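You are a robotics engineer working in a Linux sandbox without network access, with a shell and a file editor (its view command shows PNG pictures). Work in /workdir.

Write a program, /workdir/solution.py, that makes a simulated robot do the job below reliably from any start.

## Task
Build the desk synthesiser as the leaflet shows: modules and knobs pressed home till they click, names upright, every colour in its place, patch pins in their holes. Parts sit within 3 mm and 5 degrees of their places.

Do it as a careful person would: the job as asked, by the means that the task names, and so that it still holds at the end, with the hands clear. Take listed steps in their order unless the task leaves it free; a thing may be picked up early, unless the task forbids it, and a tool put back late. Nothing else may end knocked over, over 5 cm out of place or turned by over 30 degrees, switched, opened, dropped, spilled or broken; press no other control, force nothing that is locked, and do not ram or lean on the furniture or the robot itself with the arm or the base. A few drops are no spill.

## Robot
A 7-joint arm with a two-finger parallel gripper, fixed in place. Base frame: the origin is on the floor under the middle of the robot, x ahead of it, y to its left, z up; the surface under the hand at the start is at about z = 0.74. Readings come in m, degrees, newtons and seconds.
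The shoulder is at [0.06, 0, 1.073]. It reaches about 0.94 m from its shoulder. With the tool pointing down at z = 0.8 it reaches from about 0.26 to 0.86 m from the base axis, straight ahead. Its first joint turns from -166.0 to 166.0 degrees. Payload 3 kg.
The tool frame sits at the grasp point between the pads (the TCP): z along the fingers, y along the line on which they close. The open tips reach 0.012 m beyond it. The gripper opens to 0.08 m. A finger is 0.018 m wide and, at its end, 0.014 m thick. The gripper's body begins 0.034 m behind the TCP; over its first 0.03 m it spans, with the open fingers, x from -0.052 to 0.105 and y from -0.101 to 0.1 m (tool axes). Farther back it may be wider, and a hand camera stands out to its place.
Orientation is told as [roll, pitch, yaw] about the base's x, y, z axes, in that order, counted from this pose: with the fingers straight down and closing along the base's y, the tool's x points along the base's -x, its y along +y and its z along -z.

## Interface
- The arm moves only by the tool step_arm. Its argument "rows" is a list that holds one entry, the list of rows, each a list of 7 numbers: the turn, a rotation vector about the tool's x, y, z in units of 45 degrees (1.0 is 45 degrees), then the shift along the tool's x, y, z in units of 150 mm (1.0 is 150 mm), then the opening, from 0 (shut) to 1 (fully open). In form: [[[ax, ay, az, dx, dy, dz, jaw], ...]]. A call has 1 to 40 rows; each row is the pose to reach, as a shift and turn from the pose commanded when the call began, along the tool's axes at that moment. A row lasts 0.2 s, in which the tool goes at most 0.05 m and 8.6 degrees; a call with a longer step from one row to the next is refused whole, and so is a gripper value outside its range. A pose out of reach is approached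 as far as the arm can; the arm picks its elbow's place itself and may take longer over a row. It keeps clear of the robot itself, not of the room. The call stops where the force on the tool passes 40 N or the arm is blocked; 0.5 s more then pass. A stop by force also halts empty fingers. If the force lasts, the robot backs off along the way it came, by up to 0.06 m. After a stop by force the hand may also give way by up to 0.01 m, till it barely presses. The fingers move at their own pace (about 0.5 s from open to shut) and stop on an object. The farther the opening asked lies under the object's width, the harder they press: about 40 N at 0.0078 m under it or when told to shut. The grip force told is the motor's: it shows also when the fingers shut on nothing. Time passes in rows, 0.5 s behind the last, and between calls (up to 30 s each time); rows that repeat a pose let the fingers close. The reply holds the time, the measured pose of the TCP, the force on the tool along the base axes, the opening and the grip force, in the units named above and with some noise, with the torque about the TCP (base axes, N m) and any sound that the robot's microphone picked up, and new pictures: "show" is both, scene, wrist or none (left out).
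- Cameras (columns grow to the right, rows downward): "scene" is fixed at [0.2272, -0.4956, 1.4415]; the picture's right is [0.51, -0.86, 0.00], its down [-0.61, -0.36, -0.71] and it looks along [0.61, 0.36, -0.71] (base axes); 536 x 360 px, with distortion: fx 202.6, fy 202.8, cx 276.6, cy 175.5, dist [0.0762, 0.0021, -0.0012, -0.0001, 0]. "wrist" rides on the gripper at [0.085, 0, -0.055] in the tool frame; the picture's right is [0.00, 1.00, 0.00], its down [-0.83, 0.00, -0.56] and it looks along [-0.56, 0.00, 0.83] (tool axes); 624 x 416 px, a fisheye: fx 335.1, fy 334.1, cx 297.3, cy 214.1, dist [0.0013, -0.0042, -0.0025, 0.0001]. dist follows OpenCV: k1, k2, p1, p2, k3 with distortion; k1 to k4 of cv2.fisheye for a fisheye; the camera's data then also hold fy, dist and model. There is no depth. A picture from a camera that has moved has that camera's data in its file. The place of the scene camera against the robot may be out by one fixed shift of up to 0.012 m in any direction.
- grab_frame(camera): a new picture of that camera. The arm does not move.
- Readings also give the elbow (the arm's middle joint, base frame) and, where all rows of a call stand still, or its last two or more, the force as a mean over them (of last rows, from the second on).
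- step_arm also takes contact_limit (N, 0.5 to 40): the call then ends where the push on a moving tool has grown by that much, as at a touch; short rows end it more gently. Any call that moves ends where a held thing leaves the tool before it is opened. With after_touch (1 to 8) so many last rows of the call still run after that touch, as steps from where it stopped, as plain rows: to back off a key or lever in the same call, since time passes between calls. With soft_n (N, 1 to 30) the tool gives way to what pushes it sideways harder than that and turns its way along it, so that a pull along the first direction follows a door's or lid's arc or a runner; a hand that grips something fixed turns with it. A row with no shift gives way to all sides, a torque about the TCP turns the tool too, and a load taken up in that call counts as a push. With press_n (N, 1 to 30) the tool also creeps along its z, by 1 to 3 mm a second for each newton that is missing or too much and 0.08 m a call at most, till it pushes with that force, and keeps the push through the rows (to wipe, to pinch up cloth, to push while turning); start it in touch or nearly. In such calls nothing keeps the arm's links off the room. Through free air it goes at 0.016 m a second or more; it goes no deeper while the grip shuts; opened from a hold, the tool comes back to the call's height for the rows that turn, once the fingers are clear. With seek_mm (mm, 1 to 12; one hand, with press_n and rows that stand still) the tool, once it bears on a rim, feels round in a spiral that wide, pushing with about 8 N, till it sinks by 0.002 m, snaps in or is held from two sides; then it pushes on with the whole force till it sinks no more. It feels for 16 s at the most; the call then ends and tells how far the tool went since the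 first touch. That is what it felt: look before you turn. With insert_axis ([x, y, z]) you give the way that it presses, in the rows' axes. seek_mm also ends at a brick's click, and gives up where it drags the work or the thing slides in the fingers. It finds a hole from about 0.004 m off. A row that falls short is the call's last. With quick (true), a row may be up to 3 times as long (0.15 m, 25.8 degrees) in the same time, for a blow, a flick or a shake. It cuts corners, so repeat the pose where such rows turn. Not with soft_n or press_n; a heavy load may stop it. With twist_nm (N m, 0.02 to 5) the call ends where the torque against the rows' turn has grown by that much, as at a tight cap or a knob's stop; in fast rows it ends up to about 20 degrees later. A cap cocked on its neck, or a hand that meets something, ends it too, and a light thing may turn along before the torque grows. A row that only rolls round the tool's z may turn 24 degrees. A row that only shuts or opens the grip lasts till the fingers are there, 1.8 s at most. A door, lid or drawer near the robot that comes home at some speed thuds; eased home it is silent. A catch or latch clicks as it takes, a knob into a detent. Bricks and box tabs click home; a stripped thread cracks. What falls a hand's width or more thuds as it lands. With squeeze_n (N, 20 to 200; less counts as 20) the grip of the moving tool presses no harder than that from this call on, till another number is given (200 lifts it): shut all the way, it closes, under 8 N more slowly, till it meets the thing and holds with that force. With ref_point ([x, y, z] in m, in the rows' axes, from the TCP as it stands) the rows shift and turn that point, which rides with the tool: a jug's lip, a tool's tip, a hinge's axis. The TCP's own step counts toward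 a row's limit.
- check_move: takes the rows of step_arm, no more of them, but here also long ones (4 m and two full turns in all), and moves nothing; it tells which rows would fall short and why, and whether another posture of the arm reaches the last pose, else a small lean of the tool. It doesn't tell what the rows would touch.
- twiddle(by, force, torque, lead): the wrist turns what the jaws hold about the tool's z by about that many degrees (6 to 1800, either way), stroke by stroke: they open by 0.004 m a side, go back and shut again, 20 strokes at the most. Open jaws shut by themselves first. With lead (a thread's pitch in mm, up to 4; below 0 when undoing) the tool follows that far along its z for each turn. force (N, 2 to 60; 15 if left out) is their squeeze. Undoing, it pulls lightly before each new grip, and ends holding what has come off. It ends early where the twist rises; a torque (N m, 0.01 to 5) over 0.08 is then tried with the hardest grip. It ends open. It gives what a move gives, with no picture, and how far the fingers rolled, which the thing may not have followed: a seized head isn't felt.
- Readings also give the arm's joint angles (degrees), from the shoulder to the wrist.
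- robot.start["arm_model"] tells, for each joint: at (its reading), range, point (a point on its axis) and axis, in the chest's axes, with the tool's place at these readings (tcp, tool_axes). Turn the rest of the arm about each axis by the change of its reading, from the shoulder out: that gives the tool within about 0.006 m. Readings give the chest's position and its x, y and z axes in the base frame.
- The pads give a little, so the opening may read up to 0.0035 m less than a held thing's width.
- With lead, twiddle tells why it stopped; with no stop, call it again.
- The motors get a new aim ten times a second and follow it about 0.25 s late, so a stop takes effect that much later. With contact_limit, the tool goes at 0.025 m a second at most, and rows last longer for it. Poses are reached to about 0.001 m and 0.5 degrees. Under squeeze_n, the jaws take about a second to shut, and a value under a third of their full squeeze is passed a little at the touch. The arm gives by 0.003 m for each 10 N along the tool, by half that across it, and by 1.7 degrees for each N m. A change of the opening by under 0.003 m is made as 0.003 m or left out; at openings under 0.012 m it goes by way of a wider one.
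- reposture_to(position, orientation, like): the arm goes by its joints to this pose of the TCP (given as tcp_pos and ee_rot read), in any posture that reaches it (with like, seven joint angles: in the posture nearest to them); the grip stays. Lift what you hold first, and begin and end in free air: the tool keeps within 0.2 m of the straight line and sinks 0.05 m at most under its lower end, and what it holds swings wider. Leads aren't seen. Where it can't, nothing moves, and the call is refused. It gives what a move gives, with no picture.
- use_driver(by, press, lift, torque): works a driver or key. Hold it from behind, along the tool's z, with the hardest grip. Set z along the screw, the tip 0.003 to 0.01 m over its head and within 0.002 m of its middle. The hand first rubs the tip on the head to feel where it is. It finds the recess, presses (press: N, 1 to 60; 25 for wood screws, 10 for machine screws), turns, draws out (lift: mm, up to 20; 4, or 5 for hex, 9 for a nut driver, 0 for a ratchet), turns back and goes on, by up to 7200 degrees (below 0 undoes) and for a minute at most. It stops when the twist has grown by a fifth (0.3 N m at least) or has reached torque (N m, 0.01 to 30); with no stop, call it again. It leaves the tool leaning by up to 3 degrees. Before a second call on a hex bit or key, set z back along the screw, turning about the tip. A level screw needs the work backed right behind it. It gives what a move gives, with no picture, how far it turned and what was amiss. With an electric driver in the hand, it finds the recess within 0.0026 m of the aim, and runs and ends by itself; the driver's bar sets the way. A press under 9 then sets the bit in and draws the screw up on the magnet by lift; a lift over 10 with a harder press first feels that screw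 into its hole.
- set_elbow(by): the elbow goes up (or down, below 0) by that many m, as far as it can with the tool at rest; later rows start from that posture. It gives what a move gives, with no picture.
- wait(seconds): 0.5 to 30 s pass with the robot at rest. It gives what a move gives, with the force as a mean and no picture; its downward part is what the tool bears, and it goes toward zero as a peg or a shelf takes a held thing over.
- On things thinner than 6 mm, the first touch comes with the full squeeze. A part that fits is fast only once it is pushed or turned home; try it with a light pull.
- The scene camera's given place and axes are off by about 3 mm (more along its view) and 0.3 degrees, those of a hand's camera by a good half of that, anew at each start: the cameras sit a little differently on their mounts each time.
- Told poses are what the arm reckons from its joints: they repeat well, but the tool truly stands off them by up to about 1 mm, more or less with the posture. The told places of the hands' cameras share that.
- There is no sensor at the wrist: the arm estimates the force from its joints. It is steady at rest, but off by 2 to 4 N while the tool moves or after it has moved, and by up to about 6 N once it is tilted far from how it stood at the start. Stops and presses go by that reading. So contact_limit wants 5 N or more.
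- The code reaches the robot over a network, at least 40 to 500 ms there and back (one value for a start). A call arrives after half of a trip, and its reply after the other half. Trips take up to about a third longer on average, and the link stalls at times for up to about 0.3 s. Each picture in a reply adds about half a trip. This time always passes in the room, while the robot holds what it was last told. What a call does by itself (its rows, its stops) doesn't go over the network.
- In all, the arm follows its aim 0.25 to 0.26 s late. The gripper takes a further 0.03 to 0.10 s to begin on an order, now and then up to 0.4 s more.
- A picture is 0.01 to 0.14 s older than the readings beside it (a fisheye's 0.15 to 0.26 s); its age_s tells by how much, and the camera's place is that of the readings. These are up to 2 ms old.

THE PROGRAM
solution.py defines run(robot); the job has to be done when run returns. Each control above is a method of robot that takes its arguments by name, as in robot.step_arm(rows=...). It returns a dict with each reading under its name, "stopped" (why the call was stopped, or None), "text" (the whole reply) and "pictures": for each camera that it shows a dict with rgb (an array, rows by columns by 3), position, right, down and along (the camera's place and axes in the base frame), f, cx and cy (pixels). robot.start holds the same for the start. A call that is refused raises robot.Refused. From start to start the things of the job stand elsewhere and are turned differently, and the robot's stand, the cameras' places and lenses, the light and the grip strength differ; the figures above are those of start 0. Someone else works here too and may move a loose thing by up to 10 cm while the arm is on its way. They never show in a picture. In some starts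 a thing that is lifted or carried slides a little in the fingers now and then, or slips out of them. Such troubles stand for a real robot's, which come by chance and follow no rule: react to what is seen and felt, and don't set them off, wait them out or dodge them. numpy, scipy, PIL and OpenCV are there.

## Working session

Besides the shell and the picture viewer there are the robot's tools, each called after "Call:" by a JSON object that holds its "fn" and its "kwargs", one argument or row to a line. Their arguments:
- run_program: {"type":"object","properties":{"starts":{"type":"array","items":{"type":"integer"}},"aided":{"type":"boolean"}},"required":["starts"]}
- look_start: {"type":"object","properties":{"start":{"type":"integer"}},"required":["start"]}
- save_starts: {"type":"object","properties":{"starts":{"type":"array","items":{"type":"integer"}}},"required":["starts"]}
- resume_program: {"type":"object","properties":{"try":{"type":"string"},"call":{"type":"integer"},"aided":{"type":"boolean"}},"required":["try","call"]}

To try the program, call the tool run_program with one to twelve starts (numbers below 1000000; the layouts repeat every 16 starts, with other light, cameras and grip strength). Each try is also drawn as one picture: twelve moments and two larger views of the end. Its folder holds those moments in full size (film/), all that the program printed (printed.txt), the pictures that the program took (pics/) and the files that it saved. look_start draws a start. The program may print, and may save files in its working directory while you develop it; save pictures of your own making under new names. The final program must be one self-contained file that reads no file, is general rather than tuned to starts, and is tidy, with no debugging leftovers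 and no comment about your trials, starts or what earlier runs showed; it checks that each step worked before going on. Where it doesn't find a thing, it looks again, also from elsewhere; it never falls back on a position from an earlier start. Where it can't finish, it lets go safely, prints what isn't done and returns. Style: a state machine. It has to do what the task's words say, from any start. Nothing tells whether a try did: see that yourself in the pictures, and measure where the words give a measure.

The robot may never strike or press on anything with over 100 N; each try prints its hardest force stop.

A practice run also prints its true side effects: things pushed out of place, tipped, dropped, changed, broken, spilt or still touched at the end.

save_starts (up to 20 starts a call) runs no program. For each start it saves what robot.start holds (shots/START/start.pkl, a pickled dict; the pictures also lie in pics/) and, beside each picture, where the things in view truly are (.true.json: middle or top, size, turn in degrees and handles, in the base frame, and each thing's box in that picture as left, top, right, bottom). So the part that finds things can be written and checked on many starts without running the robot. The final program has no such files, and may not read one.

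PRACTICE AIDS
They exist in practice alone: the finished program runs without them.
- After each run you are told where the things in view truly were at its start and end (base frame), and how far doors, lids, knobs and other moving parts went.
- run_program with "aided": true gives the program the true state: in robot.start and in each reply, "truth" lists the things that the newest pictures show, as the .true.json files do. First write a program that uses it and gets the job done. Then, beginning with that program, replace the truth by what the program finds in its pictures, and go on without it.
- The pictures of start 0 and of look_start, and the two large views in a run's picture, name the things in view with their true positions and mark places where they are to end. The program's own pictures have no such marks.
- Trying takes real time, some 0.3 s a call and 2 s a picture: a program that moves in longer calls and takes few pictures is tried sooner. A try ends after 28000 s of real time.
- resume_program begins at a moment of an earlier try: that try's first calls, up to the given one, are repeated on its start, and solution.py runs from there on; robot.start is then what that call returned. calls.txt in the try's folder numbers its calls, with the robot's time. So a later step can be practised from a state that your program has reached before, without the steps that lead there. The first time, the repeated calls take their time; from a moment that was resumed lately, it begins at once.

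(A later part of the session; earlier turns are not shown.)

Call:
{"fn": "run_program", "kwargs": {
  "starts": [48,53,49,51,57,58],
  "aided": true
}}

```text
start 48: the program ran to its end; ended at 1707 s after 607 calls; force stops 0; side effects: none; picture: runs/022_start48/film.png
truly, at the start (base frame, m): synthesiser case middle [0.468, 0.357, 0.762], turned -142.0 degrees; patch pin middle [0.766, 0.284, 0.746], turned 30.0 degrees; patch pin middle [0.868, 0.085, 0.746], turned -34.0 degrees; patch pin middle [0.798, 0.046, 0.749], turned 24.0 degrees; patch pin middle [0.774, 0.211, 0.752], turned 59.0 degrees; patch pin middle [0.859, 0.167, 0.746], turned -140.0 degrees; patch pin middle [0.861, 0.208, 0.746], turned 16.0 degrees; oscillator module middle [0.324, 0.59, 0.769], turned -48.0 degrees; filter module middle [0.264, 0.434, 0.769], turned -48.0 degrees; envelope module middle [0.274, 0.646, 0.769], turned -48.0 degrees; echo module middle [0.163, 0.544, 0.769], turned -48.0 degrees; output module middle [0.375, 0.535, 0.769], turned -48.0 degrees; round knob middle [0.624, 0.225, 0.748], turned 118.0 degrees; round knob middle [0.668, 0.053, 0.754], turned 45.0 degrees; round knob middle [0.616, 0.001, 0.754], turned -123.0 degrees; round knob middle [0.507, 0.128, 0.748], turned 110.0 degrees
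truly, at the end (base frame, m): synthesiser case middle [0.468, 0.357, 0.762], turned -142.0 degrees; patch pin middle [0.364, 0.276, 0.783], turned -153.0 degrees; patch pin middle [0.412, 0.286, 0.783], turned -157.0 degrees; patch pin middle [0.368, 0.307, 0.783], turned 38.0 degrees; patch pin middle [0.319, 0.298, 0.783], turned 53.0 degrees; patch pin middle [0.359, 0.246, 0.783], turned 36.0 degrees; patch pin middle [0.372, 0.339, 0.783], turned -148.0 degrees; oscillator module middle [0.581, 0.444, 0.777], turned -142.0 degrees; filter module middle [0.544, 0.416, 0.777], turned -142.0 degrees; envelope module middle [0.508, 0.388, 0.777], turned -142.0 degrees; echo module middle [0.471, 0.36, 0.777], turned -142.0 degrees; output module middle [0.435, 0.331, 0.777], turned -142.0 degrees; round knob middle [0.456, 0.305, 0.793], turned 74.0 degrees; round knob middle [0.56, 0.471, 0.793], turned 36.0 degrees; round knob middle [0.492, 0.333, 0.793], turned -4.0 degrees; round knob middle [0.529, 0.361, 0.793], turned 106.0 degrees
fitted 20 calls 608 real 2690 MB 347 pops 0 unwind@39 DROPblumod after_slip@66 adopt@72 press_home@72 DROPblamod after_slip@125 gone@131 search_again@131 gone@159 gone@161 gone@163 gone@167 after_slip@189 DROPcrekno after_slip@254 DROPcrekno after_slip@338 DROPcrekno after_slip@382 missed@517 after_slip@577 after_slip@588

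start 53: the program ran to its end; ended at 1314 s after 489 calls; force stops 2, the hardest at 40 N; side effects: none; picture: runs/022_start53/film.png
truly, at the start (base frame, m): synthesiser case middle [0.481, 0.347, 0.762], turned 69.0 degrees; patch pin middle [0.734, 0.297, 0.746], turned -174.0 degrees; patch pin middle [0.855, 0.085, 0.746], turned 135.0 degrees; patch pin middle [0.81, 0.052, 0.746], turned -18.0 degrees; patch pin middle [0.703, 0.261, 0.746], turned 84.0 degrees; patch pin middle [0.696, -0.002, 0.752], turned -20.0 degrees; patch pin middle [0.822, 0.252, 0.746], turned -117.0 degrees; oscillator module middle [0.32, 0.597, 0.769], turned -43.0 degrees; filter module middle [0.273, 0.436, 0.769], turned -43.0 degrees; envelope module middle [0.265, 0.648, 0.769], turned -43.0 degrees; echo module middle [0.186, 0.507, 0.769], turned -46.0 degrees; output module middle [0.375, 0.546, 0.769], turned -43.0 degrees; round knob middle [0.501, 0.085, 0.748], turned -30.0 degrees; round knob middle [0.654, 0.059, 0.754], turned 155.0 degrees; round knob middle [0.703, -0.098, 0.748], turned -123.0 degrees; round knob middle [0.59, 0.18, 0.748], turned -27.0 degrees
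truly, at the end (base frame, m): synthesiser case middle [0.481, 0.346, 0.762], turned 69.0 degrees; patch pin middle [0.493, 0.436, 0.783], turned 20.0 degrees; patch pin middle [0.529, 0.469, 0.783], turned -141.0 degrees; patch pin middle [0.579, 0.473, 0.783], turned -97.0 degrees; patch pin middle [0.542, 0.441, 0.783], turned -66.0 degrees; patch pin middle [0.554, 0.412, 0.783], turned -37.0 degrees; patch pin middle [0.517, 0.498, 0.783], turned 51.0 degrees; oscillator module middle [0.429, 0.214, 0.777], turned 69.0 degrees; filter module middle [0.446, 0.257, 0.777], turned 69.0 degrees; envelope module middle [0.463, 0.3, 0.777], turned 69.0 degrees; echo module middle [0.479, 0.343, 0.777], turned 69.0 degrees; output module middle [0.496, 0.385, 0.777], turned 68.0 degrees; round knob middle [0.511, 0.331, 0.793], turned -21.0 degrees; round knob middle [0.461, 0.202, 0.793], turned 154.0 degrees; round knob middle [0.494, 0.287, 0.793], turned -143.0 degrees; round knob middle [0.431, 0.312, 0.793], turned -30.0 degrees
fitted 20 calls 490 real 2047 MB 341 pops 0 DROPgremod after_slip@97 DROPblamod noentry@125 DROPredkno after_slip@151 DROPcrekno after_slip@194 DROPredkno after_slip@337

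start 49: the program ran to its end; ended at 1120 s after 446 calls; force stops 0; side effects: none; picture: runs/022_start49/film.png
truly, at the start (base frame, m): synthesiser case middle [0.517, 0.484, 0.762], turned -46.0 degrees; patch pin middle [0.723, 0.426, 0.746], turned 12.0 degrees; patch pin middle [0.739, 0.213, 0.752], turned 153.0 degrees; patch pin middle [0.767, 0.192, 0.752], turned 75.0 degrees; patch pin middle [0.775, 0.451, 0.746], turned -92.0 degrees; patch pin middle [0.649, 0.106, 0.754], turned 173.0 degrees; patch pin middle [0.691, 0.336, 0.752], turned 147.0 degrees; oscillator module middle [0.315, 0.732, 0.769], turned -45.0 degrees; filter module middle [0.262, 0.573, 0.769], turned -45.0 degrees; envelope module middle [0.262, 0.785, 0.769], turned -45.0 degrees; echo module middle [0.196, 0.631, 0.769], turned -13.0 degrees; output module middle [0.368, 0.679, 0.769], turned -45.0 degrees; round knob middle [0.528, 0.235, 0.748], turned -7.0 degrees; round knob middle [0.662, 0.17, 0.754], turned 102.0 degrees; round knob middle [0.882, 0.276, 0.748], turned 149.0 degrees; round knob middle [0.544, 0.301, 0.748], turned -81.0 degrees
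truly, at the end (base frame, m): synthesiser case middle [0.516, 0.483, 0.762], turned -45.0 degrees; patch pin middle [0.593, 0.436, 0.783], turned -140.0 degrees; patch pin middle [0.608, 0.388, 0.783], turned -146.0 degrees; patch pin middle [0.577, 0.388, 0.783], turned 105.0 degrees; patch pin middle [0.592, 0.342, 0.783], turned 96.0 degrees; patch pin middle [0.64, 0.388, 0.783], turned -149.0 degrees; patch pin middle [0.546, 0.388, 0.783], turned 105.0 degrees; oscillator module middle [0.416, 0.584, 0.777], turned -45.0 degrees; filter module middle [0.448, 0.551, 0.777], turned -46.0 degrees; envelope module middle [0.481, 0.518, 0.777], turned -46.0 degrees; echo module middle [0.513, 0.485, 0.777], turned -45.0 degrees; output module middle [0.545, 0.453, 0.777], turned -45.0 degrees; round knob middle [0.57, 0.477, 0.793], turned -8.0 degrees; round knob middle [0.392, 0.56, 0.793], turned 107.0 degrees; round knob middle [0.473, 0.575, 0.793], turned 149.0 degrees; round knob middle [0.505, 0.542, 0.793], turned -95.0 degrees
fitted 20 calls 447 real 1784 MB 341 pops 0 DROPsilmod after_slip@51 adopt@57 press_home@57 DROPoramod after_slip@89 DROPcrekno after_slip@219 DROPredpin after_slip@320

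start 51: the program ran to its end; ended at 1379 s after 521 calls; force stops 0; side effects: none; picture: runs/022_start51/film.png
truly, at the start (base frame, m): synthesiser case middle [0.504, 0.364, 0.762], turned 134.0 degrees; patch pin middle [0.757, 0.251, 0.754], turned 139.0 degrees; patch pin middle [0.785, 0.073, 0.746], turned 160.0 degrees; patch pin middle [0.711, 0.07, 0.752], turned -62.0 degrees; patch pin middle [0.743, 0.306, 0.746], turned 36.0 degrees; patch pin middle [0.785, 0.17, 0.764], turned -45.0 degrees; patch pin middle [0.823, 0.252, 0.746], turned 1.0 degrees; oscillator module middle [0.279, 0.626, 0.769], turned -45.0 degrees; filter module middle [0.226, 0.467, 0.769], turned -45.0 degrees; envelope module middle [0.226, 0.679, 0.769], turned -45.0 degrees; echo module middle [0.158, 0.547, 0.769], turned 82.0 degrees; output module middle [0.332, 0.573, 0.769], turned -45.0 degrees; round knob middle [0.505, 0.19, 0.748], turned -142.0 degrees; round knob middle [0.842, 0.176, 0.748], turned 98.0 degrees; round knob middle [0.62, -0.001, 0.754], turned 57.0 degrees; round knob middle [0.545, 0.174, 0.748], turned -112.0 degrees
truly, at the end (base frame, m): synthesiser case middle [0.504, 0.364, 0.762], turned 133.0 degrees; patch pin middle [0.413, 0.459, 0.783], turned 91.0 degrees; patch pin middle [0.427, 0.412, 0.783], turned -164.0 degrees; patch pin middle [0.429, 0.506, 0.783], turned 59.0 degrees; patch pin middle [0.443, 0.459, 0.783], turned -99.0 degrees; patch pin middle [0.382, 0.46, 0.783], turned 58.0 degrees; patch pin middle [0.475, 0.458, 0.783], turned -90.0 degrees; oscillator module middle [0.601, 0.261, 0.777], turned 134.0 degrees; filter module middle [0.57, 0.294, 0.777], turned 134.0 degrees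; envelope module middle [0.538, 0.328, 0.777], turned 134.0 degrees; echo module middle [0.506, 0.361, 0.777], turned 134.0 degrees; output module middle [0.475, 0.394, 0.777], turned 133.0 degrees; round knob middle [0.577, 0.237, 0.793], turned -144.0 degrees; round knob middle [0.626, 0.284, 0.793], turned 103.0 degrees; round knob middle [0.562, 0.351, 0.793], turned 50.0 degrees; round knob middle [0.594, 0.318, 0.793], turned -115.0 degrees
fitted 20 calls 522 real 2218 MB 342 pops 0 DROPoramod after_slip@77 DROPgremod after_slip@115 DROPredkno after_slip@156 DROPcrekno after_slip@243 DROPcrekno after_slip@273 search_again@305 gone@316 search_again@316 noentry@359 unwind@431 unwind@464

start 57: the program ran to its end; ended at 1124 s after 450 calls; force stops 1, the hardest at 40 N; side effects: none; picture: runs/022_start57/film.png
truly, at the start (base frame, m): synthesiser case middle [0.685, -0.069, 0.762], turned 8.0 degrees; patch pin middle [0.836, -0.379, 0.746], turned -9.0 degrees; patch pin middle [0.725, -0.385, 0.764], turned -90.0 degrees; patch pin middle [0.665, -0.454, 0.746], turned -87.0 degrees; patch pin middle [0.86, -0.269, 0.746], turned -92.0 degrees; patch pin middle [0.655, -0.318, 0.752], turned -172.0 degrees; patch pin middle [0.8, -0.332, 0.752], turned -6.0 degrees; oscillator module middle [0.74, 0.295, 0.769], turned -90.0 degrees; filter module middle [0.653, 0.094, 0.763], turned 124.0 degrees; envelope module middle [0.74, 0.37, 0.769], turned -90.0 degrees; echo module middle [0.585, 0.346, 0.769], turned -88.0 degrees; output module middle [0.74, 0.22, 0.769], turned -90.0 degrees; round knob middle [0.61, -0.204, 0.748], turned 7.0 degrees; round knob middle [0.627, -0.355, 0.754], turned -171.0 degrees; round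 knob middle [0.56, -0.385, 0.754], turned 0.0 degrees; round knob middle [0.535, -0.203, 0.748], turned -7.0 degrees
truly, at the end (base frame, m): synthesiser case middle [0.685, -0.069, 0.762], turned 8.0 degrees; patch pin middle [0.815, -0.052, 0.783], turned -67.0 degrees; patch pin middle [0.769, -0.036, 0.783], turned -83.0 degrees; patch pin middle [0.843, -0.092, 0.783], turned 121.0 degrees; patch pin middle [0.796, -0.077, 0.783], turned -142.0 degrees; patch pin middle [0.777, -0.102, 0.783], turned 156.0 degrees; patch pin middle [0.834, -0.028, 0.783], turned 38.0 degrees; oscillator module middle [0.544, -0.088, 0.777], turned 8.0 degrees; filter module middle [0.589, -0.082, 0.777], turned 8.0 degrees; envelope module middle [0.635, -0.076, 0.777], turned 8.0 degrees; echo module middle [0.681, -0.07, 0.777], turned 8.0 degrees; output module middle [0.726, -0.064, 0.777], turned 8.0 degrees; round knob middle [0.685, -0.104, 0.793], turned -2.0 degrees; round knob middle [0.548, -0.122, 0.793], turned 159.0 degrees; round knob middle [0.64, -0.11, 0.793], turned -36.0 degrees; round knob middle [0.63, -0.042, 0.793], turned -2.0 degrees
fitted 20 calls 451 real 1854 MB 341 pops 0 DROPsilmod after_slip@49 DROPblamod after_slip@119 back_off@140 give_up_part@141 DROPcrekno after_slip@176 DROPredkno after_slip@272 DROPredpin after_slip@316 unwind@433

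start 58: the program ran to its end; ended at 1383 s after 517 calls; force stops 0; side effects: none; picture: runs/022_start58/film.png
truly, at the start (base frame, m): synthesiser case middle [0.441, 0.335, 0.762], turned -50.0 degrees; patch pin middle [0.789, 0.248, 0.746], turned 93.0 degrees; patch pin middle [0.705, 0.066, 0.752], turned 64.0 degrees; patch pin middle [0.73, 0.018, 0.746], turned -101.0 degrees; patch pin middle [0.732, 0.263, 0.746], turned -178.0 degrees; patch pin middle [0.75, 0.134, 0.764], turned -45.0 degrees; patch pin middle [0.661, 0.315, 0.746], turned 0.0 degrees; oscillator module middle [0.252, 0.599, 0.769], turned -48.0 degrees; filter module middle [0.192, 0.443, 0.769], turned -48.0 degrees; envelope module middle [0.202, 0.655, 0.769], turned -48.0 degrees; echo module middle [0.127, 0.503, 0.769], turned 157.0 degrees; output module middle [0.303, 0.544, 0.769], turned -48.0 degrees; round knob middle [0.49, 0.125, 0.748], turned 128.0 degrees; round knob middle [0.598, 0.053, 0.754], turned 45.0 degrees; round knob middle [0.598, -0.018, 0.754], turned 45.0 degrees; round knob middle [0.447, 0.082, 0.748], turned 88.0 degrees
truly, at the end (base frame, m): synthesiser case middle [0.44, 0.334, 0.762], turned -49.0 degrees; patch pin middle [0.514, 0.282, 0.783], turned -108.0 degrees; patch pin middle [0.527, 0.234, 0.783], turned -157.0 degrees; patch pin middle [0.495, 0.236, 0.783], turned 165.0 degrees; patch pin middle [0.507, 0.188, 0.783], turned -139.0 degrees; patch pin middle [0.464, 0.239, 0.783], turned 9.0 degrees; patch pin middle [0.557, 0.232, 0.783], turned -155.0 degrees; oscillator module middle [0.347, 0.441, 0.777], turned -49.0 degrees; filter module middle [0.377, 0.407, 0.777], turned -49.0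 degrees; envelope module middle [0.408, 0.372, 0.777], turned -49.0 degrees; echo module middle [0.438, 0.337, 0.777], turned -49.0 degrees; output module middle [0.468, 0.302, 0.777], turned -49.0 degrees; round knob middle [0.493, 0.325, 0.793], turned 126.0 degrees; round knob middle [0.322, 0.419, 0.793], turned 41.0 degrees; round knob middle [0.463, 0.359, 0.793], turned 41.0 degrees; round knob middle [0.433, 0.394, 0.793], turned 84.0 degrees
fitted 20 calls 518 real 2100 MB 353 pops 1 unwind@53 missed@59 DROPblumod after_slip@85 DROPoramod after_slip@126 after_slip@139 DROPgremod after_slip@165 DROPredpin after_slip@332 after_slip@394 after_slip@410 DROPgrepin after_slip@455
```

```bash
cd /workdir && cp -r src src_022 && wc -l src/* && cat dev/build.sh && ls runs | tail -20
```

```text
   148 src/10_base.py
   233 src/20_arm.py
   311 src/30_view.py
   399 src/35_parts.py
   256 src/40_room.py
   302 src/45_plan.py
   264 src/48_hand.py
   393 src/50_job.py
  2306 total
#!/bin/sh
# build.sh: dev/sol.py only; build.sh dbg: solution.py with the debug tail; build.sh final: plain solution.py
cd /workdir && cat src/*.py > dev/sol.py
[ "$1" = dbg ] && cat dev/sol.py dev/tail.py > solution.py
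[ "$1" = final ] && cp dev/sol.py solution.py
python3 -m py_compile dev/sol.py
019_start50
019_start51
019_start52
019_start53
019_start55
019_start56
019_start57
020_start48
020_start50
020_start53
020_start56
020_start59
020_start76
021_start48
022_start48
022_start49
022_start51
022_start53
022_start57
022_start58
```

```bash
cd /workdir && cat src/50_job.py
```

```text
# ----------------------------------------------------------------------------------- the job

MOST_TRIES = 14
ENTRY = {'module': 0.027, 'knob': 0.010, 'pin': 0.013}
CLICK_FORCE = 28.0


def leaflet():
    """The seats in the order in which the leaflet fills them."""
    modules = [Seat(f'{name} module', 'module', colour, x, 0.0) for (name, colour, _), x in zip(MODULES, BAYS)]
    knobs = [Seat(f'{place} knob of the {module.name}', 'knob', colour, module.x, y, module)
             for module, (_, _, colours) in zip(modules, MODULES)
             for place, colour, y in zip(('upper', 'lower'), colours, SHAFTS)]
    pins = [Seat(f'{colour} pin in {hole}', 'pin', colour, *HOLES[4 * 'ABCD'.index(hole[0]) + int(hole[1]) - 1])
            for colour, hole in PINS]
    return modules + knobs + pins


class Job:
    """The state machine: each state does one step, checks it and returns the next state."""

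    def __init__(self, robot):
        self.arm, self.room = Arm(robot), Room()
        self.kinematics = self.arm.kinematics
        self.pilot = Pilot(self.arm, self.room)
        self.eyes = Eyes(self.pilot)
        self.seats = leaflet()
        self.views = []
        self.seat = self.part = self.grasp = self.home = self.goal = None
        self.lost_at = []
        self.failed_grasps = []
        self.seated = False
        self.clicks = self.pops = 0
        self.searches = self.reviews = self.hindrances = 0

    def run(self):
        state = self.find_case
        while state:
            try:
                state = state()
            except Slipped:
                state = self.after_slip
            except Hindered:
                state = self.back_off

    @property
    def open_seats(self):
        return [seat for seat in self.seats if seat not in self.room.fitted]

    @property
    def wanted_modules(self):
        return [seat.colour for seat in self.open_seats if seat.kind == 'module']

    @property
    def click_owed(self):
        """Whether the part in hand has yet to click, or a latch has opened since the last check."""
        return self.arm.clicks < self.clicks + (self.seat.kind != 'pin')

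    def overview(self, azimuth, outward):
        """A picture from high over this bearing, with the camera's side toward the robot or away."""
        target = np.append(self.kinematics.shoulder[:2], DESK) + (0.55 if outward else 0.68) * heading(azimuth)
        yaw, tilt = (azimuth + 180.0, 40.0) if outward else (azimuth, 15.0)
        return self.eyes.picture_from(Pose(sighting(target, yaw, tilt, 0.5), yaw, tilt))

    # Getting to know the room.

    def find_case(self):
        """Looks round till the case is in sight, then charts the desk about it."""
        for azimuth in (25, -10, 60, 95, -45, 130, -80):
            self.views.append(self.overview(azimuth, outward=False))
            score, case = search(self.views[-1:], lambda step: draw_case(step, 0), PATCH_PANEL)[0]
            if score > 0.62:
                break
        else:
            score, case = search(self.views, lambda step: draw_case(step, 0), PATCH_PANEL)[0]
        middle = self.kinematics.azimuth(case.at())
        self.views += [self.overview(middle + turn, outward=False) for turn in (-70, -35, 0, 35)]
        self.views += [self.overview(middle + turn, outward=True) for turn in (52, 17, -17, -52)]
        self.room.case = search(self.views, lambda step: draw_case(step, 0), PATCH_PANEL)[0][1]
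        self.room.chart(self.views)
        return self.calibrate

    def calibrate(self):
        """Measures the case, and the camera's mount with it, on the patch holes from four sides."""
        eyes, room = self.eyes, self.room
        if not (eyes.look_at_case() or eyes.look_at_case((-0.05, 0.05))):
            return self.finish
        middle, views = room.case.at(*HOLES.mean(0)), []
        for turn, tilt, distance in ((170, 10, 0.2), (70, 10, 0.2), (0, 20, 0.26), (-70, 0, 0.18))[::-1]:
            yaws = self.kinematics.azimuth(middle) + turn + np.array([0, -20, 20, -40, 40])
            views += eyes.look(middle, distance, yaws=yaws, tilt=tilt)
        for play in (0.007, 0.002):
            room.case = fit_case(views, room.case, play, eyes.mount) or room.case
        eyes.white = panel_colour(eyes.adjust(views), room.case)
        self.views = eyes.adjust(self.views + views)
        eyes.look_at_case()
        return self.find_parts

    def find_parts(self):
        """Finds the modules, the tray, and the knobs and pins on and round it."""
        eyes, room = self.eyes, self.room
        eyes.find_modules(self.views, self.wanted_modules)
        trays = []
        for score, tray in search(self.views, draw_tray, BOARD)[:5]:
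            quality, tray = fit_tray(nearest(self.views, tray.at(), 4) or self.views, replace(tray, z=RIM), 0.006)
            trays.append((score + 2 * quality - room.case.covers(tray.at(), CASE_HALF + 0.06), tray))
        tray = max(trays, key=lambda item: item[0])[1]
        close = [view for y, side in ((-0.13, 0.09), (0.0, -0.09), (0.13, 0.09))
                 for view in eyes.look(tray.at(0.0, y), 0.29, (-side, side), tray.yaw + BROADSIDE)]
        room.tray = fit_tray(close, tray, 0.003)[1]
        self.views += close
        room.chart(self.views)
        eyes.find_small_parts(close, room.tray, 0.27)
        self.views = []
        return self.choose

    def search_again(self):
        """Looks over the desk for a missing part, from other places each time."""
        self.searches += 1
        room = self.room
        yaws = 75.0 * self.searches + np.arange(0.0, 360.0, 30.0)
        toward_tray = unit(room.tray.at(z=DESK) - room.case.at(z=DESK))
        row = room.case.at(z=DESK) + np.outer((-0.2, -0.32, 0.0, -0.44, 0.2), toward_tray)
        tray = [room.tray.at(x, y) for x, y in ((0, 0), (0, 0.15), (0, -0.15), (-0.14, 0.08), (-0.14, -0.08))]
        places = np.array([*row, *tray] if self.seat.kind == 'module' else [*tray, *row[::-1]])
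        places += 0.03 * heading(130.0 * self.searches)
        tilt = 0.0 if self.seat.kind == 'module' and self.searches % 2 else 27.0
        for point in (*self.lost_at, *places[room.on_desk(places, -0.05)]):
            self.scan(point, 0.27, 0.17, yaws, tilt)
            if any(part.failures < 3 and self.plain(part) for part in self.candidates()):
                return self.choose
        self.seat.tries += 3
        return self.choose

    @staticmethod
    def plain(part):
        """Whether the part was seen well enough to stop looking for it."""
        return part.kind != 'module' or part.quality > SURE_MODULE_QUALITY

    def scan(self, point, distance, reach, yaws=None, tilt=27.0):
        """Takes a stereo pair of this place and renews what is known of the parts there."""
        views, frame = self.eyes.look(point, distance, (-distance / 4, distance / 4), yaws, tilt), Frame(*point, 0.0)
        if self.seat.kind != 'module':
            self.eyes.follow_tray(views)
            self.eyes.find_small_parts(views, frame, reach)
            return views
        self.eyes.find_modules(views, self.wanted_modules, frame, reach + 0.06)
        if not any(self.plain(part) and frame.covers(part.centre, reach + 0.06) for part in self.candidates()):
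            self.eyes.find_fallen(views, self.seat.colour, frame, reach)
        return views

    # One part after the other.

    def candidates(self):
        return [part for part in self.room.loose if (part.kind, part.colour) == (self.seat.kind, self.seat.colour)]

    def choose(self):
        """Takes up the leaflet's next seat and a part for it, first one that is in the way on the case."""
        ready = [seat for seat in self.open_seats if seat.tries < MOST_TRIES and seat.base not in self.open_seats]
        if not ready:
            return self.review
        self.seat = ready[0]
        parts = [part for part in self.candidates() if part.failures < 5]
        if not parts:
            return self.search_again
        self.part = max(parts, key=lambda part: part.quality - 0.15 * part.failures
                        + 0.4 * (part.kind != 'module' and self.room.case.covers(part.centre, CASE_HALF)))
        return self.inspect

    def inspect(self):
        """Looks closely at the chosen part, which may have been moved since it was last seen."""
        self.seat.tries += 1
        known = self.part
        yaws, tilt = 100.0 * known.failures + np.arange(0.0, 360.0, 30.0) if known.failures else None, 27.0
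        if known.kind == 'module' and not known.standing:
            yaws = bearing(known.axis) + (-1) ** known.failures * np.array([20, -20, 50, -50, 80, -80, 120, -120, 180])
            tilt -= min(known.slant, 32.0)
        views = self.scan(known.centre, 0.22, 0.06, yaws, tilt)
        same = [part for part in self.candidates() if part is not known
                and np.linalg.norm(part.centre - known.centre) < 0.04]
        if not same:
            self.room.loose = [part for part in self.room.loose if part is not known]
            if known.kind != 'module':
                self.eyes.find_small_parts(views, known.frame, 0.16)
            return self.choose
        self.part = min(same, key=lambda part: np.linalg.norm(part.centre - known.centre))
        for seat in self.open_seats:
            if self.part.sits_like(seat.part(self.room.case)):
                self.seat = seat
                return self.adopt
        if self.part.kind == 'module' and not self.part.standing:
            return self.inspect if known.standing else self.plan
        if self.part.kind == 'knob':
            self.eyes.find_bore(self.part, views)
        return self.plan if self.part.way_known else self.give_up_part

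    def adopt(self):
        """Leaves a part that is found in its seat there, and presses it if it has to click."""
        self.room.loose.remove(self.part)
        self.home, self.seated = self.seat.part(self.room.case), True
        return self.check if self.part.kind == 'pin' else self.press_home

    def give_up_part(self):
        self.part.failures += 1
        return self.choose

    def plan(self):
        """Chooses a grasp that leads to the seat, or else to a place where the part lies better."""
        part, planner = self.part, Planner(self.kinematics, self.room, self.part)
        module, lying = part.kind == 'module', not part.standing
        grasps = planner.grasps(part)
        if lying and not module and (part.failures or all(grasp.value < 1.2 for grasp in grasps)):
            grasps += planner.skewed_grasps(part)
        for grasp in grasps:
            grasp.value -= 0.5 * sum(grasp.pose.resembles(pose) for pose in self.failed_grasps)
        grasps.sort(key=lambda grasp: -grasp.value)
        homes = [] if module and lying else [self.seat.part(self.room.case)]
        if part.kind == 'pin' and lying:
            homes += self.room.block_homes(part)
        for least in (1.3, -np.inf):
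            good = [grasp for grasp in grasps if grasp.value > least]
            for self.home in homes:
                self.grasp, self.goal = planner.direct(good, self.home)
                if self.grasp:
                    return self.grip
            self.home, self.grasp = None, planner.indirect(good if part.failures < 2 or not part.upright else [])
            if self.grasp:
                return self.grip
            awkward = lying and not any(grasp.value > (0.2 if module else 0.8) for grasp in grasps)
            if awkward and part.failures < 3 and planner.nudging(part):
                return self.nudge
        return self.give_up_part

    def nudge(self):
        """Rolls a hemmed-in knob or pin into the open, or tips an overturned module back."""
        pose, shift = Planner(self.kinematics, self.room, self.part).nudging(self.part)
        self.arm.opening = FULL_OPENING if self.part.kind == 'module' else 0.0
        self.pilot.travel(pose.moved(0.016 * UP))
        self.arm.go(pose.moved(-0.001 * UP), step=0.002, contact_limit=6.0)
        self.arm.ease()
        self.arm.go(self.arm.pose.moved(shift), step=0.003, contact_limit=15.0)
        self.arm.rise(0.03)
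        self.part.centre = self.part.centre + shift / 2
        return self.inspect if self.seat.tries < MOST_TRIES else self.choose

    def grip(self):
        """Closes on the part and lifts it, if the fingers get down and find its width."""
        arm, grasp = self.arm, self.grasp
        arm.opening = grasp.opening
        self.failed_grasps.append(grasp.pose)
        self.pilot.travel(grasp.pose.moved(0.02 * heading(grasp.pose.yaw + 90.0, grasp.pose.bank + 90.0)))
        if arm.feel_to(grasp.pose) < 0.003:
            arm.shut()
            if abs(arm.width + 0.001 - grasp.width) < 0.001 + 0.07 * grasp.width:
                self.failed_grasps.pop()
                self.room.take(self.part)
                grasp.offset = ((self.part.centre - arm.place) @ arm.axes - grasp.centre) * (1, 0, 1)
                arm.held_width = arm.width
                arm.rise(0.018)
                return self.insert if self.home else self.set_down
            arm.open_to(grasp.opening)
        arm.rise(0.03)
        self.part.failures += 1
        return self.inspect if self.seat.tries < MOST_TRIES else self.choose

    def carry_to(self, pose):
        self.pilot.travel(pose, (self.part.bulk() - self.grasp.pose.place) @ self.grasp.pose.axes)

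    def release(self):
        self.arm.open_to(self.grasp.width + 0.007)
        self.arm.rise(0.035)

    def as_held(self, pose):
        """The planned pose, corrected for where the fingers have truly closed on the part."""
        return pose.moved(-pose.axes @ self.grasp.offset)

    def insert(self):
        """Brings the held part into its bay, shaft or hole, and presses what has to click."""
        arm, kind, pose = self.arm, self.part.kind, self.as_held(self.goal)
        self.carry_to(pose.moved((ENTRY[kind] + 0.007) * UP))
        if arm.feel_to(pose.moved(0.0015 * UP)) > 0.004:
            arm.ease()
            arm.press(10.0, rows=3, seek_mm=5)
        if arm.place[2] - pose.place[2] > ENTRY[kind] - 0.004:
            arm.rise(0.015)
            self.part.failures += 1
            return self.set_down
        if kind != 'pin' and self.click_owed:
            arm.press(CLICK_FORCE)
        self.release()
        if not self.room.case.covers(self.home.centre, CASE_HALF):
            return self.left_at(self.home)
        self.seated = False
        return self.press_home if self.click_owed else self.check

    def press_home(self):
        """Presses the part with the shut fingertips till it clicks; after a pop also those near it."""
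        arm = self.arm
        parts = [seat.part(self.room.case) for seat in (self.seat, *self.room.fitted) if seat.kind != 'pin']
        parts.sort(key=lambda part: np.linalg.norm(part.centre - self.home.centre))
        arm.shut()
        for part in parts[:6 if arm.pops > self.pops else 1]:
            if self.click_owed:
                pose = Planner(self.kinematics, self.room).touching(part.crown, arm.pose.yaw)
                self.pilot.travel(pose.moved(0.016 * UP))
                arm.feel_to(pose)
                arm.press(30.0, rows=10)
                arm.rise(0.02)
        return self.check

    def check(self):
        """Looks whether the part is in its place, and where the case now stands."""
        views = self.eyes.look_at_case() or self.eyes.look_at_case((-0.05, 0.05))
        clicked = self.seat.kind != 'pin' and not self.click_owed
        self.clicks, self.pops = self.arm.clicks, self.arm.pops
        if clicked or self.seated or views and self.eyes.in_place(views, self.seat.part(self.room.case)):
            self.room.fitted.append(self.seat)
            self.lost_at = []
        else:
            self.lost_at = [self.home.centre]
            self.scan(self.home.centre, 0.22, 0.12)
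        return self.choose

    def set_down(self):
        """Puts the held part down where it suits the next grasp, or else where it came from."""
        resting = Planner(self.kinematics, self.room).resting(self.grasp)
        pose, part = resting[:2] if resting else (self.grasp.pose, self.part)
        pose = self.as_held(pose)
        self.carry_to(pose.moved(ENTRY[part.kind] * UP))
        self.arm.feel_to(pose)
        self.arm.ease()
        self.release()
        if self.home:
            self.eyes.look_at_case()
        return self.left_at(part)

    def left_at(self, part):
        failures = self.part.failures if self.home else (self.part.failures + 1) * self.part.upright
        self.part = replace(part, failures=failures)
        self.room.loose.append(self.part)
        return self.inspect if self.seat.tries < MOST_TRIES else self.choose

    # Mishaps, and the end.

    def after_slip(self):
        """Looks for the part that has left the fingers, a little way back along their path."""
        back = (self.grasp.pose.place - self.arm.place)[:2]
        under = np.append(self.arm.place[:2] + unit(back) * min(0.07, np.linalg.norm(back)), DESK)
        self.lost_at = [under]
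        self.arm.rise(0.04)
        self.arm.rest(8)
        self.scan(under, 0.27, 0.17)
        return self.choose

    def back_off(self):
        """Frees the hand after a move that failed, puts down what it holds and tries anew."""
        self.hindrances += 1
        if self.hindrances > 12:
            return self.finish
        self.arm.rise(0.04)
        if self.arm.held_width:
            return self.set_down
        if self.seat is None:
            return self.find_case
        self.seat.tries += 1
        return self.give_up_part if self.part else self.choose

    def review(self):
        """Looks over the finished work once more, and goes back to what is not in its place."""
        self.reviews += 1
        views = self.eyes.look_at_case((-0.05, 0.05))
        amiss = [seat for seat in self.room.fitted if views and seat.kind == 'pin'
                 and not self.eyes.in_place(views, seat.part(self.room.case))]
        self.room.fitted = [seat for seat in self.room.fitted if seat not in amiss]
        return self.choose if amiss and self.reviews < 3 else self.finish

    def finish(self):
        """Leaves the hand open and clear of the desk, and tells what is not done."""
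        for seat in self.open_seats:
            print(f'Not done: the {seat.name}.')
        try:
            if self.arm.held_width:
                self.arm.feel_to(self.arm.pose.at_height(DESK + 0.012))
            self.arm.open_to(self.arm.width + 0.01)
            self.arm.go(self.arm.pose.at_height(max(self.arm.place[2], DESK + 0.25)))
        except (Slipped, Hindered):
            print('The hand could not be drawn back.')


def run(robot):
    Job(robot).run()
```

```bash
cd /workdir && cat dev/lg.sh && cat dev/tail.py && cat dev/mis_tail.py && sh dev/lg.sh 022_start58 125 142 170
```

```text
#!/bin/sh
# lg.sh run first last: log lines between two call numbers
awk -v a=$2 -v b=$3 '/^    #/{n=substr($1,2)+0} n>=a-1&&n<=b' runs/*$1/log.txt | grep -v '^  loose' | sed -E 's/stopped in row ([0-9]+): ([^;]{0,40})[^|]*/S\1:\2/; s/contact_limit/cl/; s/stops so far[^|]*//; s/\| stopped in row.*//' | cut -c1-${4:-170}


# ---- dev tail ----
import pickle, time, traceback, functools
np.set_printoptions(suppress=True, precision=4, linewidth=200)
LOG, NOTES = [], []
QUIET = ('clock', 'tcp_pos', 'ee_rot', 'wrist_force', 'moment', 'grip_width', 'finger_force', 'joint angles', 'elbow', 'chest position', 'chest axes', 'mean force', "joints allow a turn about the tool's z of")
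def strip(r):
    r = dict(r); r['pictures'] = {k: {a: b for a, b in v.items() if a != 'rgb'} for k, v in r.get('pictures', {}).items()}; return r
class Proxy:
    def __init__(s, robot):
        s.r, s.start, s.Refused, s.calls = robot, robot.start, robot.Refused, [('start', {}, strip(robot.start))]
    def __getattr__(s, name):
        def call(**kw):
            try: r = getattr(s.r, name)(**kw)
            except s.Refused as e:
                s.calls.append((name, kw, str(e))); LOG.append(f'    #{len(s.calls)-1} REFUSED {e}'); raise
            s.calls.append((name, kw, strip(r)))
            extra = [l for l in r['text'].split('\n') if l.split(':')[0] not in QUIET and 'picture' not in l[:12]]
            o = ' '.join(f'{k}={v}' for k, v in kw.items() if k in ('contact_limit', 'press_n', 'seek_mm')) + (' PIC' if r.get('pictures') else '')
            LOG.append(f"    #{len(s.calls)-1} {name[:4]} n{len(kw.get('rows',[[]])[0])} {o} t{r['clock']:.0f} {r['tcp_pos']} F{r['wrist_force']} w{r['grip_width']} {r['stopped'] or ''} {' | '.join(extra)[:260]}")
            return r
        return call
def pp(p): return p and f'{p.colour} {p.kind} {p.centre.round(4)} ax{p.axis.round(2)} q{p.quality:.2f} f{p.failures}' + (f' slant {p.slant:.0f} yaw {p.frame.yaw:.0f}' if p.kind == 'module' else '')
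def traced(name, fn):
    @functools.wraps(fn)
    def g(self, *a, **k):
        LOG.append(f'{name} [{self.seat and self.seat.name} try {self.seat and self.seat.tries}]'); t0 = time.process_time()
        if name in ('after_slip', 'back_off', 'search_again', 'press_home', 'give_up_part', 'nudge', 'adopt'): NOTES.append(f'{name}@{len(self.arm.robot.calls)}')
        try: r = fn(self, *a, **k)
        except (Slipped, Hindered) as e: LOG.append(f'  !! {e!r}'); raise
        if name in ('inspect', 'choose'): LOG.append(f'  part {pp(self.part)}')
        if name == 'inspect' and r.__name__ == 'choose': NOTES.append(f'gone@{len(self.arm.robot.calls)}')
        if name == 'grip' and r.__name__ == 'inspect': NOTES.append(f'missed@{len(self.arm.robot.calls)}')
        if name == 'insert' and r.__name__ == 'set_down': NOTES.append(f'noentry@{len(self.arm.robot.calls)}')
        if name == 'insert': LOG.append(f'  held off{self.grasp.offset.round(4)}')
        if name == 'check' and self.seat not in self.room.fitted: NOTES.append(f'unseen@{len(self.arm.robot.calls)}')
        if name == 'plan' and self.grasp: g_ = self.grasp; LOG.append(f'  grasp {g_.pose.place.round(4)} yaw {g_.pose.yaw:.0f} tilt {g_.pose.tilt:.0f} bank {g_.pose.bank:.0f} open {g_.opening:.3f} c{g_.centre.round(4)} lean {g_.lean:.0f} v{g_.value:.2f} -> {self.home and self.home.centre}')
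        if name in ('calibrate', 'check'): LOG.append(f'  case {self.room.case.row} mount {self.eyes.mount}')
        if name in ('find_parts', 'search_again', 'after_slip'): LOG.append(f'  tray {self.room.tray.row}'); LOG.extend('  loose ' + pp(p) for p in sorted(self.room.loose, key=lambda p: (p.kind, p.colour)))
        if time.process_time() - t0 > 4: LOG.append(f'  cpu {time.process_time() - t0:.0f}')
        return r
    return g
for _n in 'find_case calibrate find_parts search_again choose inspect adopt give_up_part plan nudge grip insert press_home check set_down after_slip back_off review finish'.split():
    if hasattr(Job, _n): setattr(Job, _n, traced(_n, getattr(Job, _n)))
_unwind = Pilot.unwind
def _u(self, goal): NOTES.append(f'unwind@{len(self.arm.robot.calls)}'); return _unwind(self, goal)
Pilot.unwind = _u
_ft = Eyes.follow_tray
def _f(self, views):
    old = self.room.tray; _ft(self, views)
    if self.room.tray is not old: LOG.append(f'  tray shifted {(self.room.tray.row - old.row).round(4)}')
Eyes.follow_tray = _f
def run(robot):
    px = Proxy(robot); job = Job(px); t0 = time.time()
    try: job.run()
    except Exception: LOG.append(traceback.format_exc()); print(traceback.format_exc()[-700:])
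    open('log.txt', 'w').write('\n'.join(LOG) + '\n'); pickle.dump(px.calls, open('calls.pkl', 'wb'))
    pickle.dump(dict(mount=job.eyes.mount, white=job.eyes.white, desk=job.room.desk, furniture=job.room.furniture, case=job.room.case and job.room.case.row, tray=job.room.tray and job.room.tray.row), open('state.pkl', 'wb'))
    print('fitted', len(job.room.fitted), 'calls', len(px.calls), 'real', round(time.time() - t0), 'MB', __import__('resource').getrusage(0).ru_maxrss // 1024, 'pops', job.arm.pops, *NOTES[:25])


# ---- dev harness: lets go of carried parts now and then, to practise the recovery ----
_carry, _run = Job.carry_to, Arm.run
MIS = dict(rng=None, done=set(), armed=False, n=0)
def _c(self, pose):
    if MIS['rng'] is None: MIS['rng'] = np.random.default_rng(int(abs(self.arm.robot.start['pictures']['wrist']['rgb'].sum())))
    p = {'module': 0.4, 'knob': 0.2, 'pin': 0.25}[self.part.kind]
    MIS['armed'] = self.seat.name not in MIS['done'] and MIS['n'] < 5 and MIS['rng'].random() < p
    MIS['done'].add(self.seat.name); MIS['what'] = self.part.colour[:3] + self.part.kind[:3]
    try: _carry(self, pose)
    finally: MIS['armed'] = False
def _r(self, poses, show='none', **o):
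    if MIS['armed'] and self.held_width and len(poses) > 3:
        MIS['armed'] = False; MIS['n'] += 1
        k = int(MIS['rng'].integers(1, min(len(poses) - 1, 38))); poses = poses[:k + 2]; place, axes = self.place, self.axes
        rr = [[*map(float, np.append(Rotation.from_matrix(axes.T @ p.axes).as_rotvec() / (np.pi / 4), (p.place - place) @ axes / 0.15)), 0.0 if i < k else 0.35] for i, p in enumerate(poses)]
        self.reply = self.robot.step_arm(rows=[rr], show='none'); NOTES.append('DROP' + MIS['what'])
        self.rest(4)
        return True
    return _run(self, poses, show, **o)
Job.carry_to, Arm.run = _c, _r
    #124 step n4  t393 [0.2691, 0.5627, 0.8423] F[0.5, 0.7, -0.5] w0.0276  
    #125 step n4  t396 [0.2699, 0.5621, 0.8422] F[0.8, 0.8, -0.2] w0.0  
  !! Slipped()
after_slip [envelope module try 1]
    #126 step n4  t398 [0.2692, 0.5616, 0.8827] F[0.7, -0.1, 1.1] w0.0  
    #127 step n8  t400 [0.2694, 0.5617, 0.8823] F[0.5, -0.2, 0.6] w0.0  
    #128 step n7  PIC t403 [0.1976, 0.6809, 0.9213] F[1.1, -0.3, 2.1] w0.0798  
    #129 set_ n0  t404 [0.198, 0.6808, 0.9208] F[0.5, -0.1, 1.3] w0.0798  out of reach, approached as far as the arm can: row 1
    #130 step n1  PIC t406 [0.1982, 0.6805, 0.9201] F[0.6, 0.0, 1.3] w0.0798  
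    #131 step n5  PIC t408 [0.225, 0.5492, 0.9209] F[0.1, 0.8, 1.3] w0.0798  
  tray [  0.6359   0.0928   0.749  314.9109]
choose [envelope module try 1]
  part orange module [0.2295 0.6216 0.7727] ax[-0. -0. -1.] q0.65 f0 slant 0 yaw 42
inspect [envelope module try 1]
    #132 step n6  PIC t413 [0.2243, 0.6805, 0.9019] F[2.0, 0.9, 1.4] w0.0798  
    #133 step n4  PIC t415 [0.1903, 0.5773, 0.9029] F[0.4, 0.5, 1.6] w0.0798  
  part orange module [0.2297 0.6215 0.7734] ax[-0. -0. -1.] q0.73 f0 slant 0 yaw 41
plan [envelope module try 2]
  grasp [0.2297 0.6215 0.7884] yaw -139 tilt 0 bank 0 open 0.019 c[0.    0.    0.015] lean -0 v2.57 -> [0.4068 0.373  0.782 ]
grip [envelope module try 2]
    #134 step n12  t421 [0.2299, 0.6215, 0.8093] F[0.6, 0.5, 1.1] w0.019  
    #135 step n5 cl=8.0 t423 [0.2297, 0.6215, 0.7885] F[1.6, 0.2, 1.3] w0.019  
    #136 step n3  t425 [0.2298, 0.6213, 0.7883] F[1.3, 0.2, 1.1] w0.0086  
    #137 step n2  t426 [0.2293, 0.6213, 0.8061] F[0.8, 0.0, -0.4] w0.0086  
insert [envelope module try 2]
    #138 step n13  t428 [0.2698, 0.5645, 0.8446] F[-0.1, 0.6, 1.1] w0.0 S4:the held thing left the tool
  !! Slipped()
after_slip [envelope module try 2]
    #139 step n4  t430 [0.2699, 0.5642, 0.8846] F[0.5, -0.4, 0.1] w0.0  
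    #140 step n8  t432 [0.2697, 0.5643, 0.8844] F[0.4, -0.3, 0.0] w0.0  
    #141 step n7  PIC t435 [0.1994, 0.6842, 0.9207] F[0.9, 0.4, 1.2] w0.0801  
    #142 step n5  PIC t437 [0.2264, 0.5515, 0.9199] F[0.1, 0.0, 1.6] w0.0801  
  tray [  0.6359   0.0928   0.749  314.9109]
choose [envelope module try 2]
  part orange module [0.2287 0.6212 0.7733] ax[-0. -0. -1.] q0.64 f0 slant 0 yaw 42
inspect [envelope module try 2]
```

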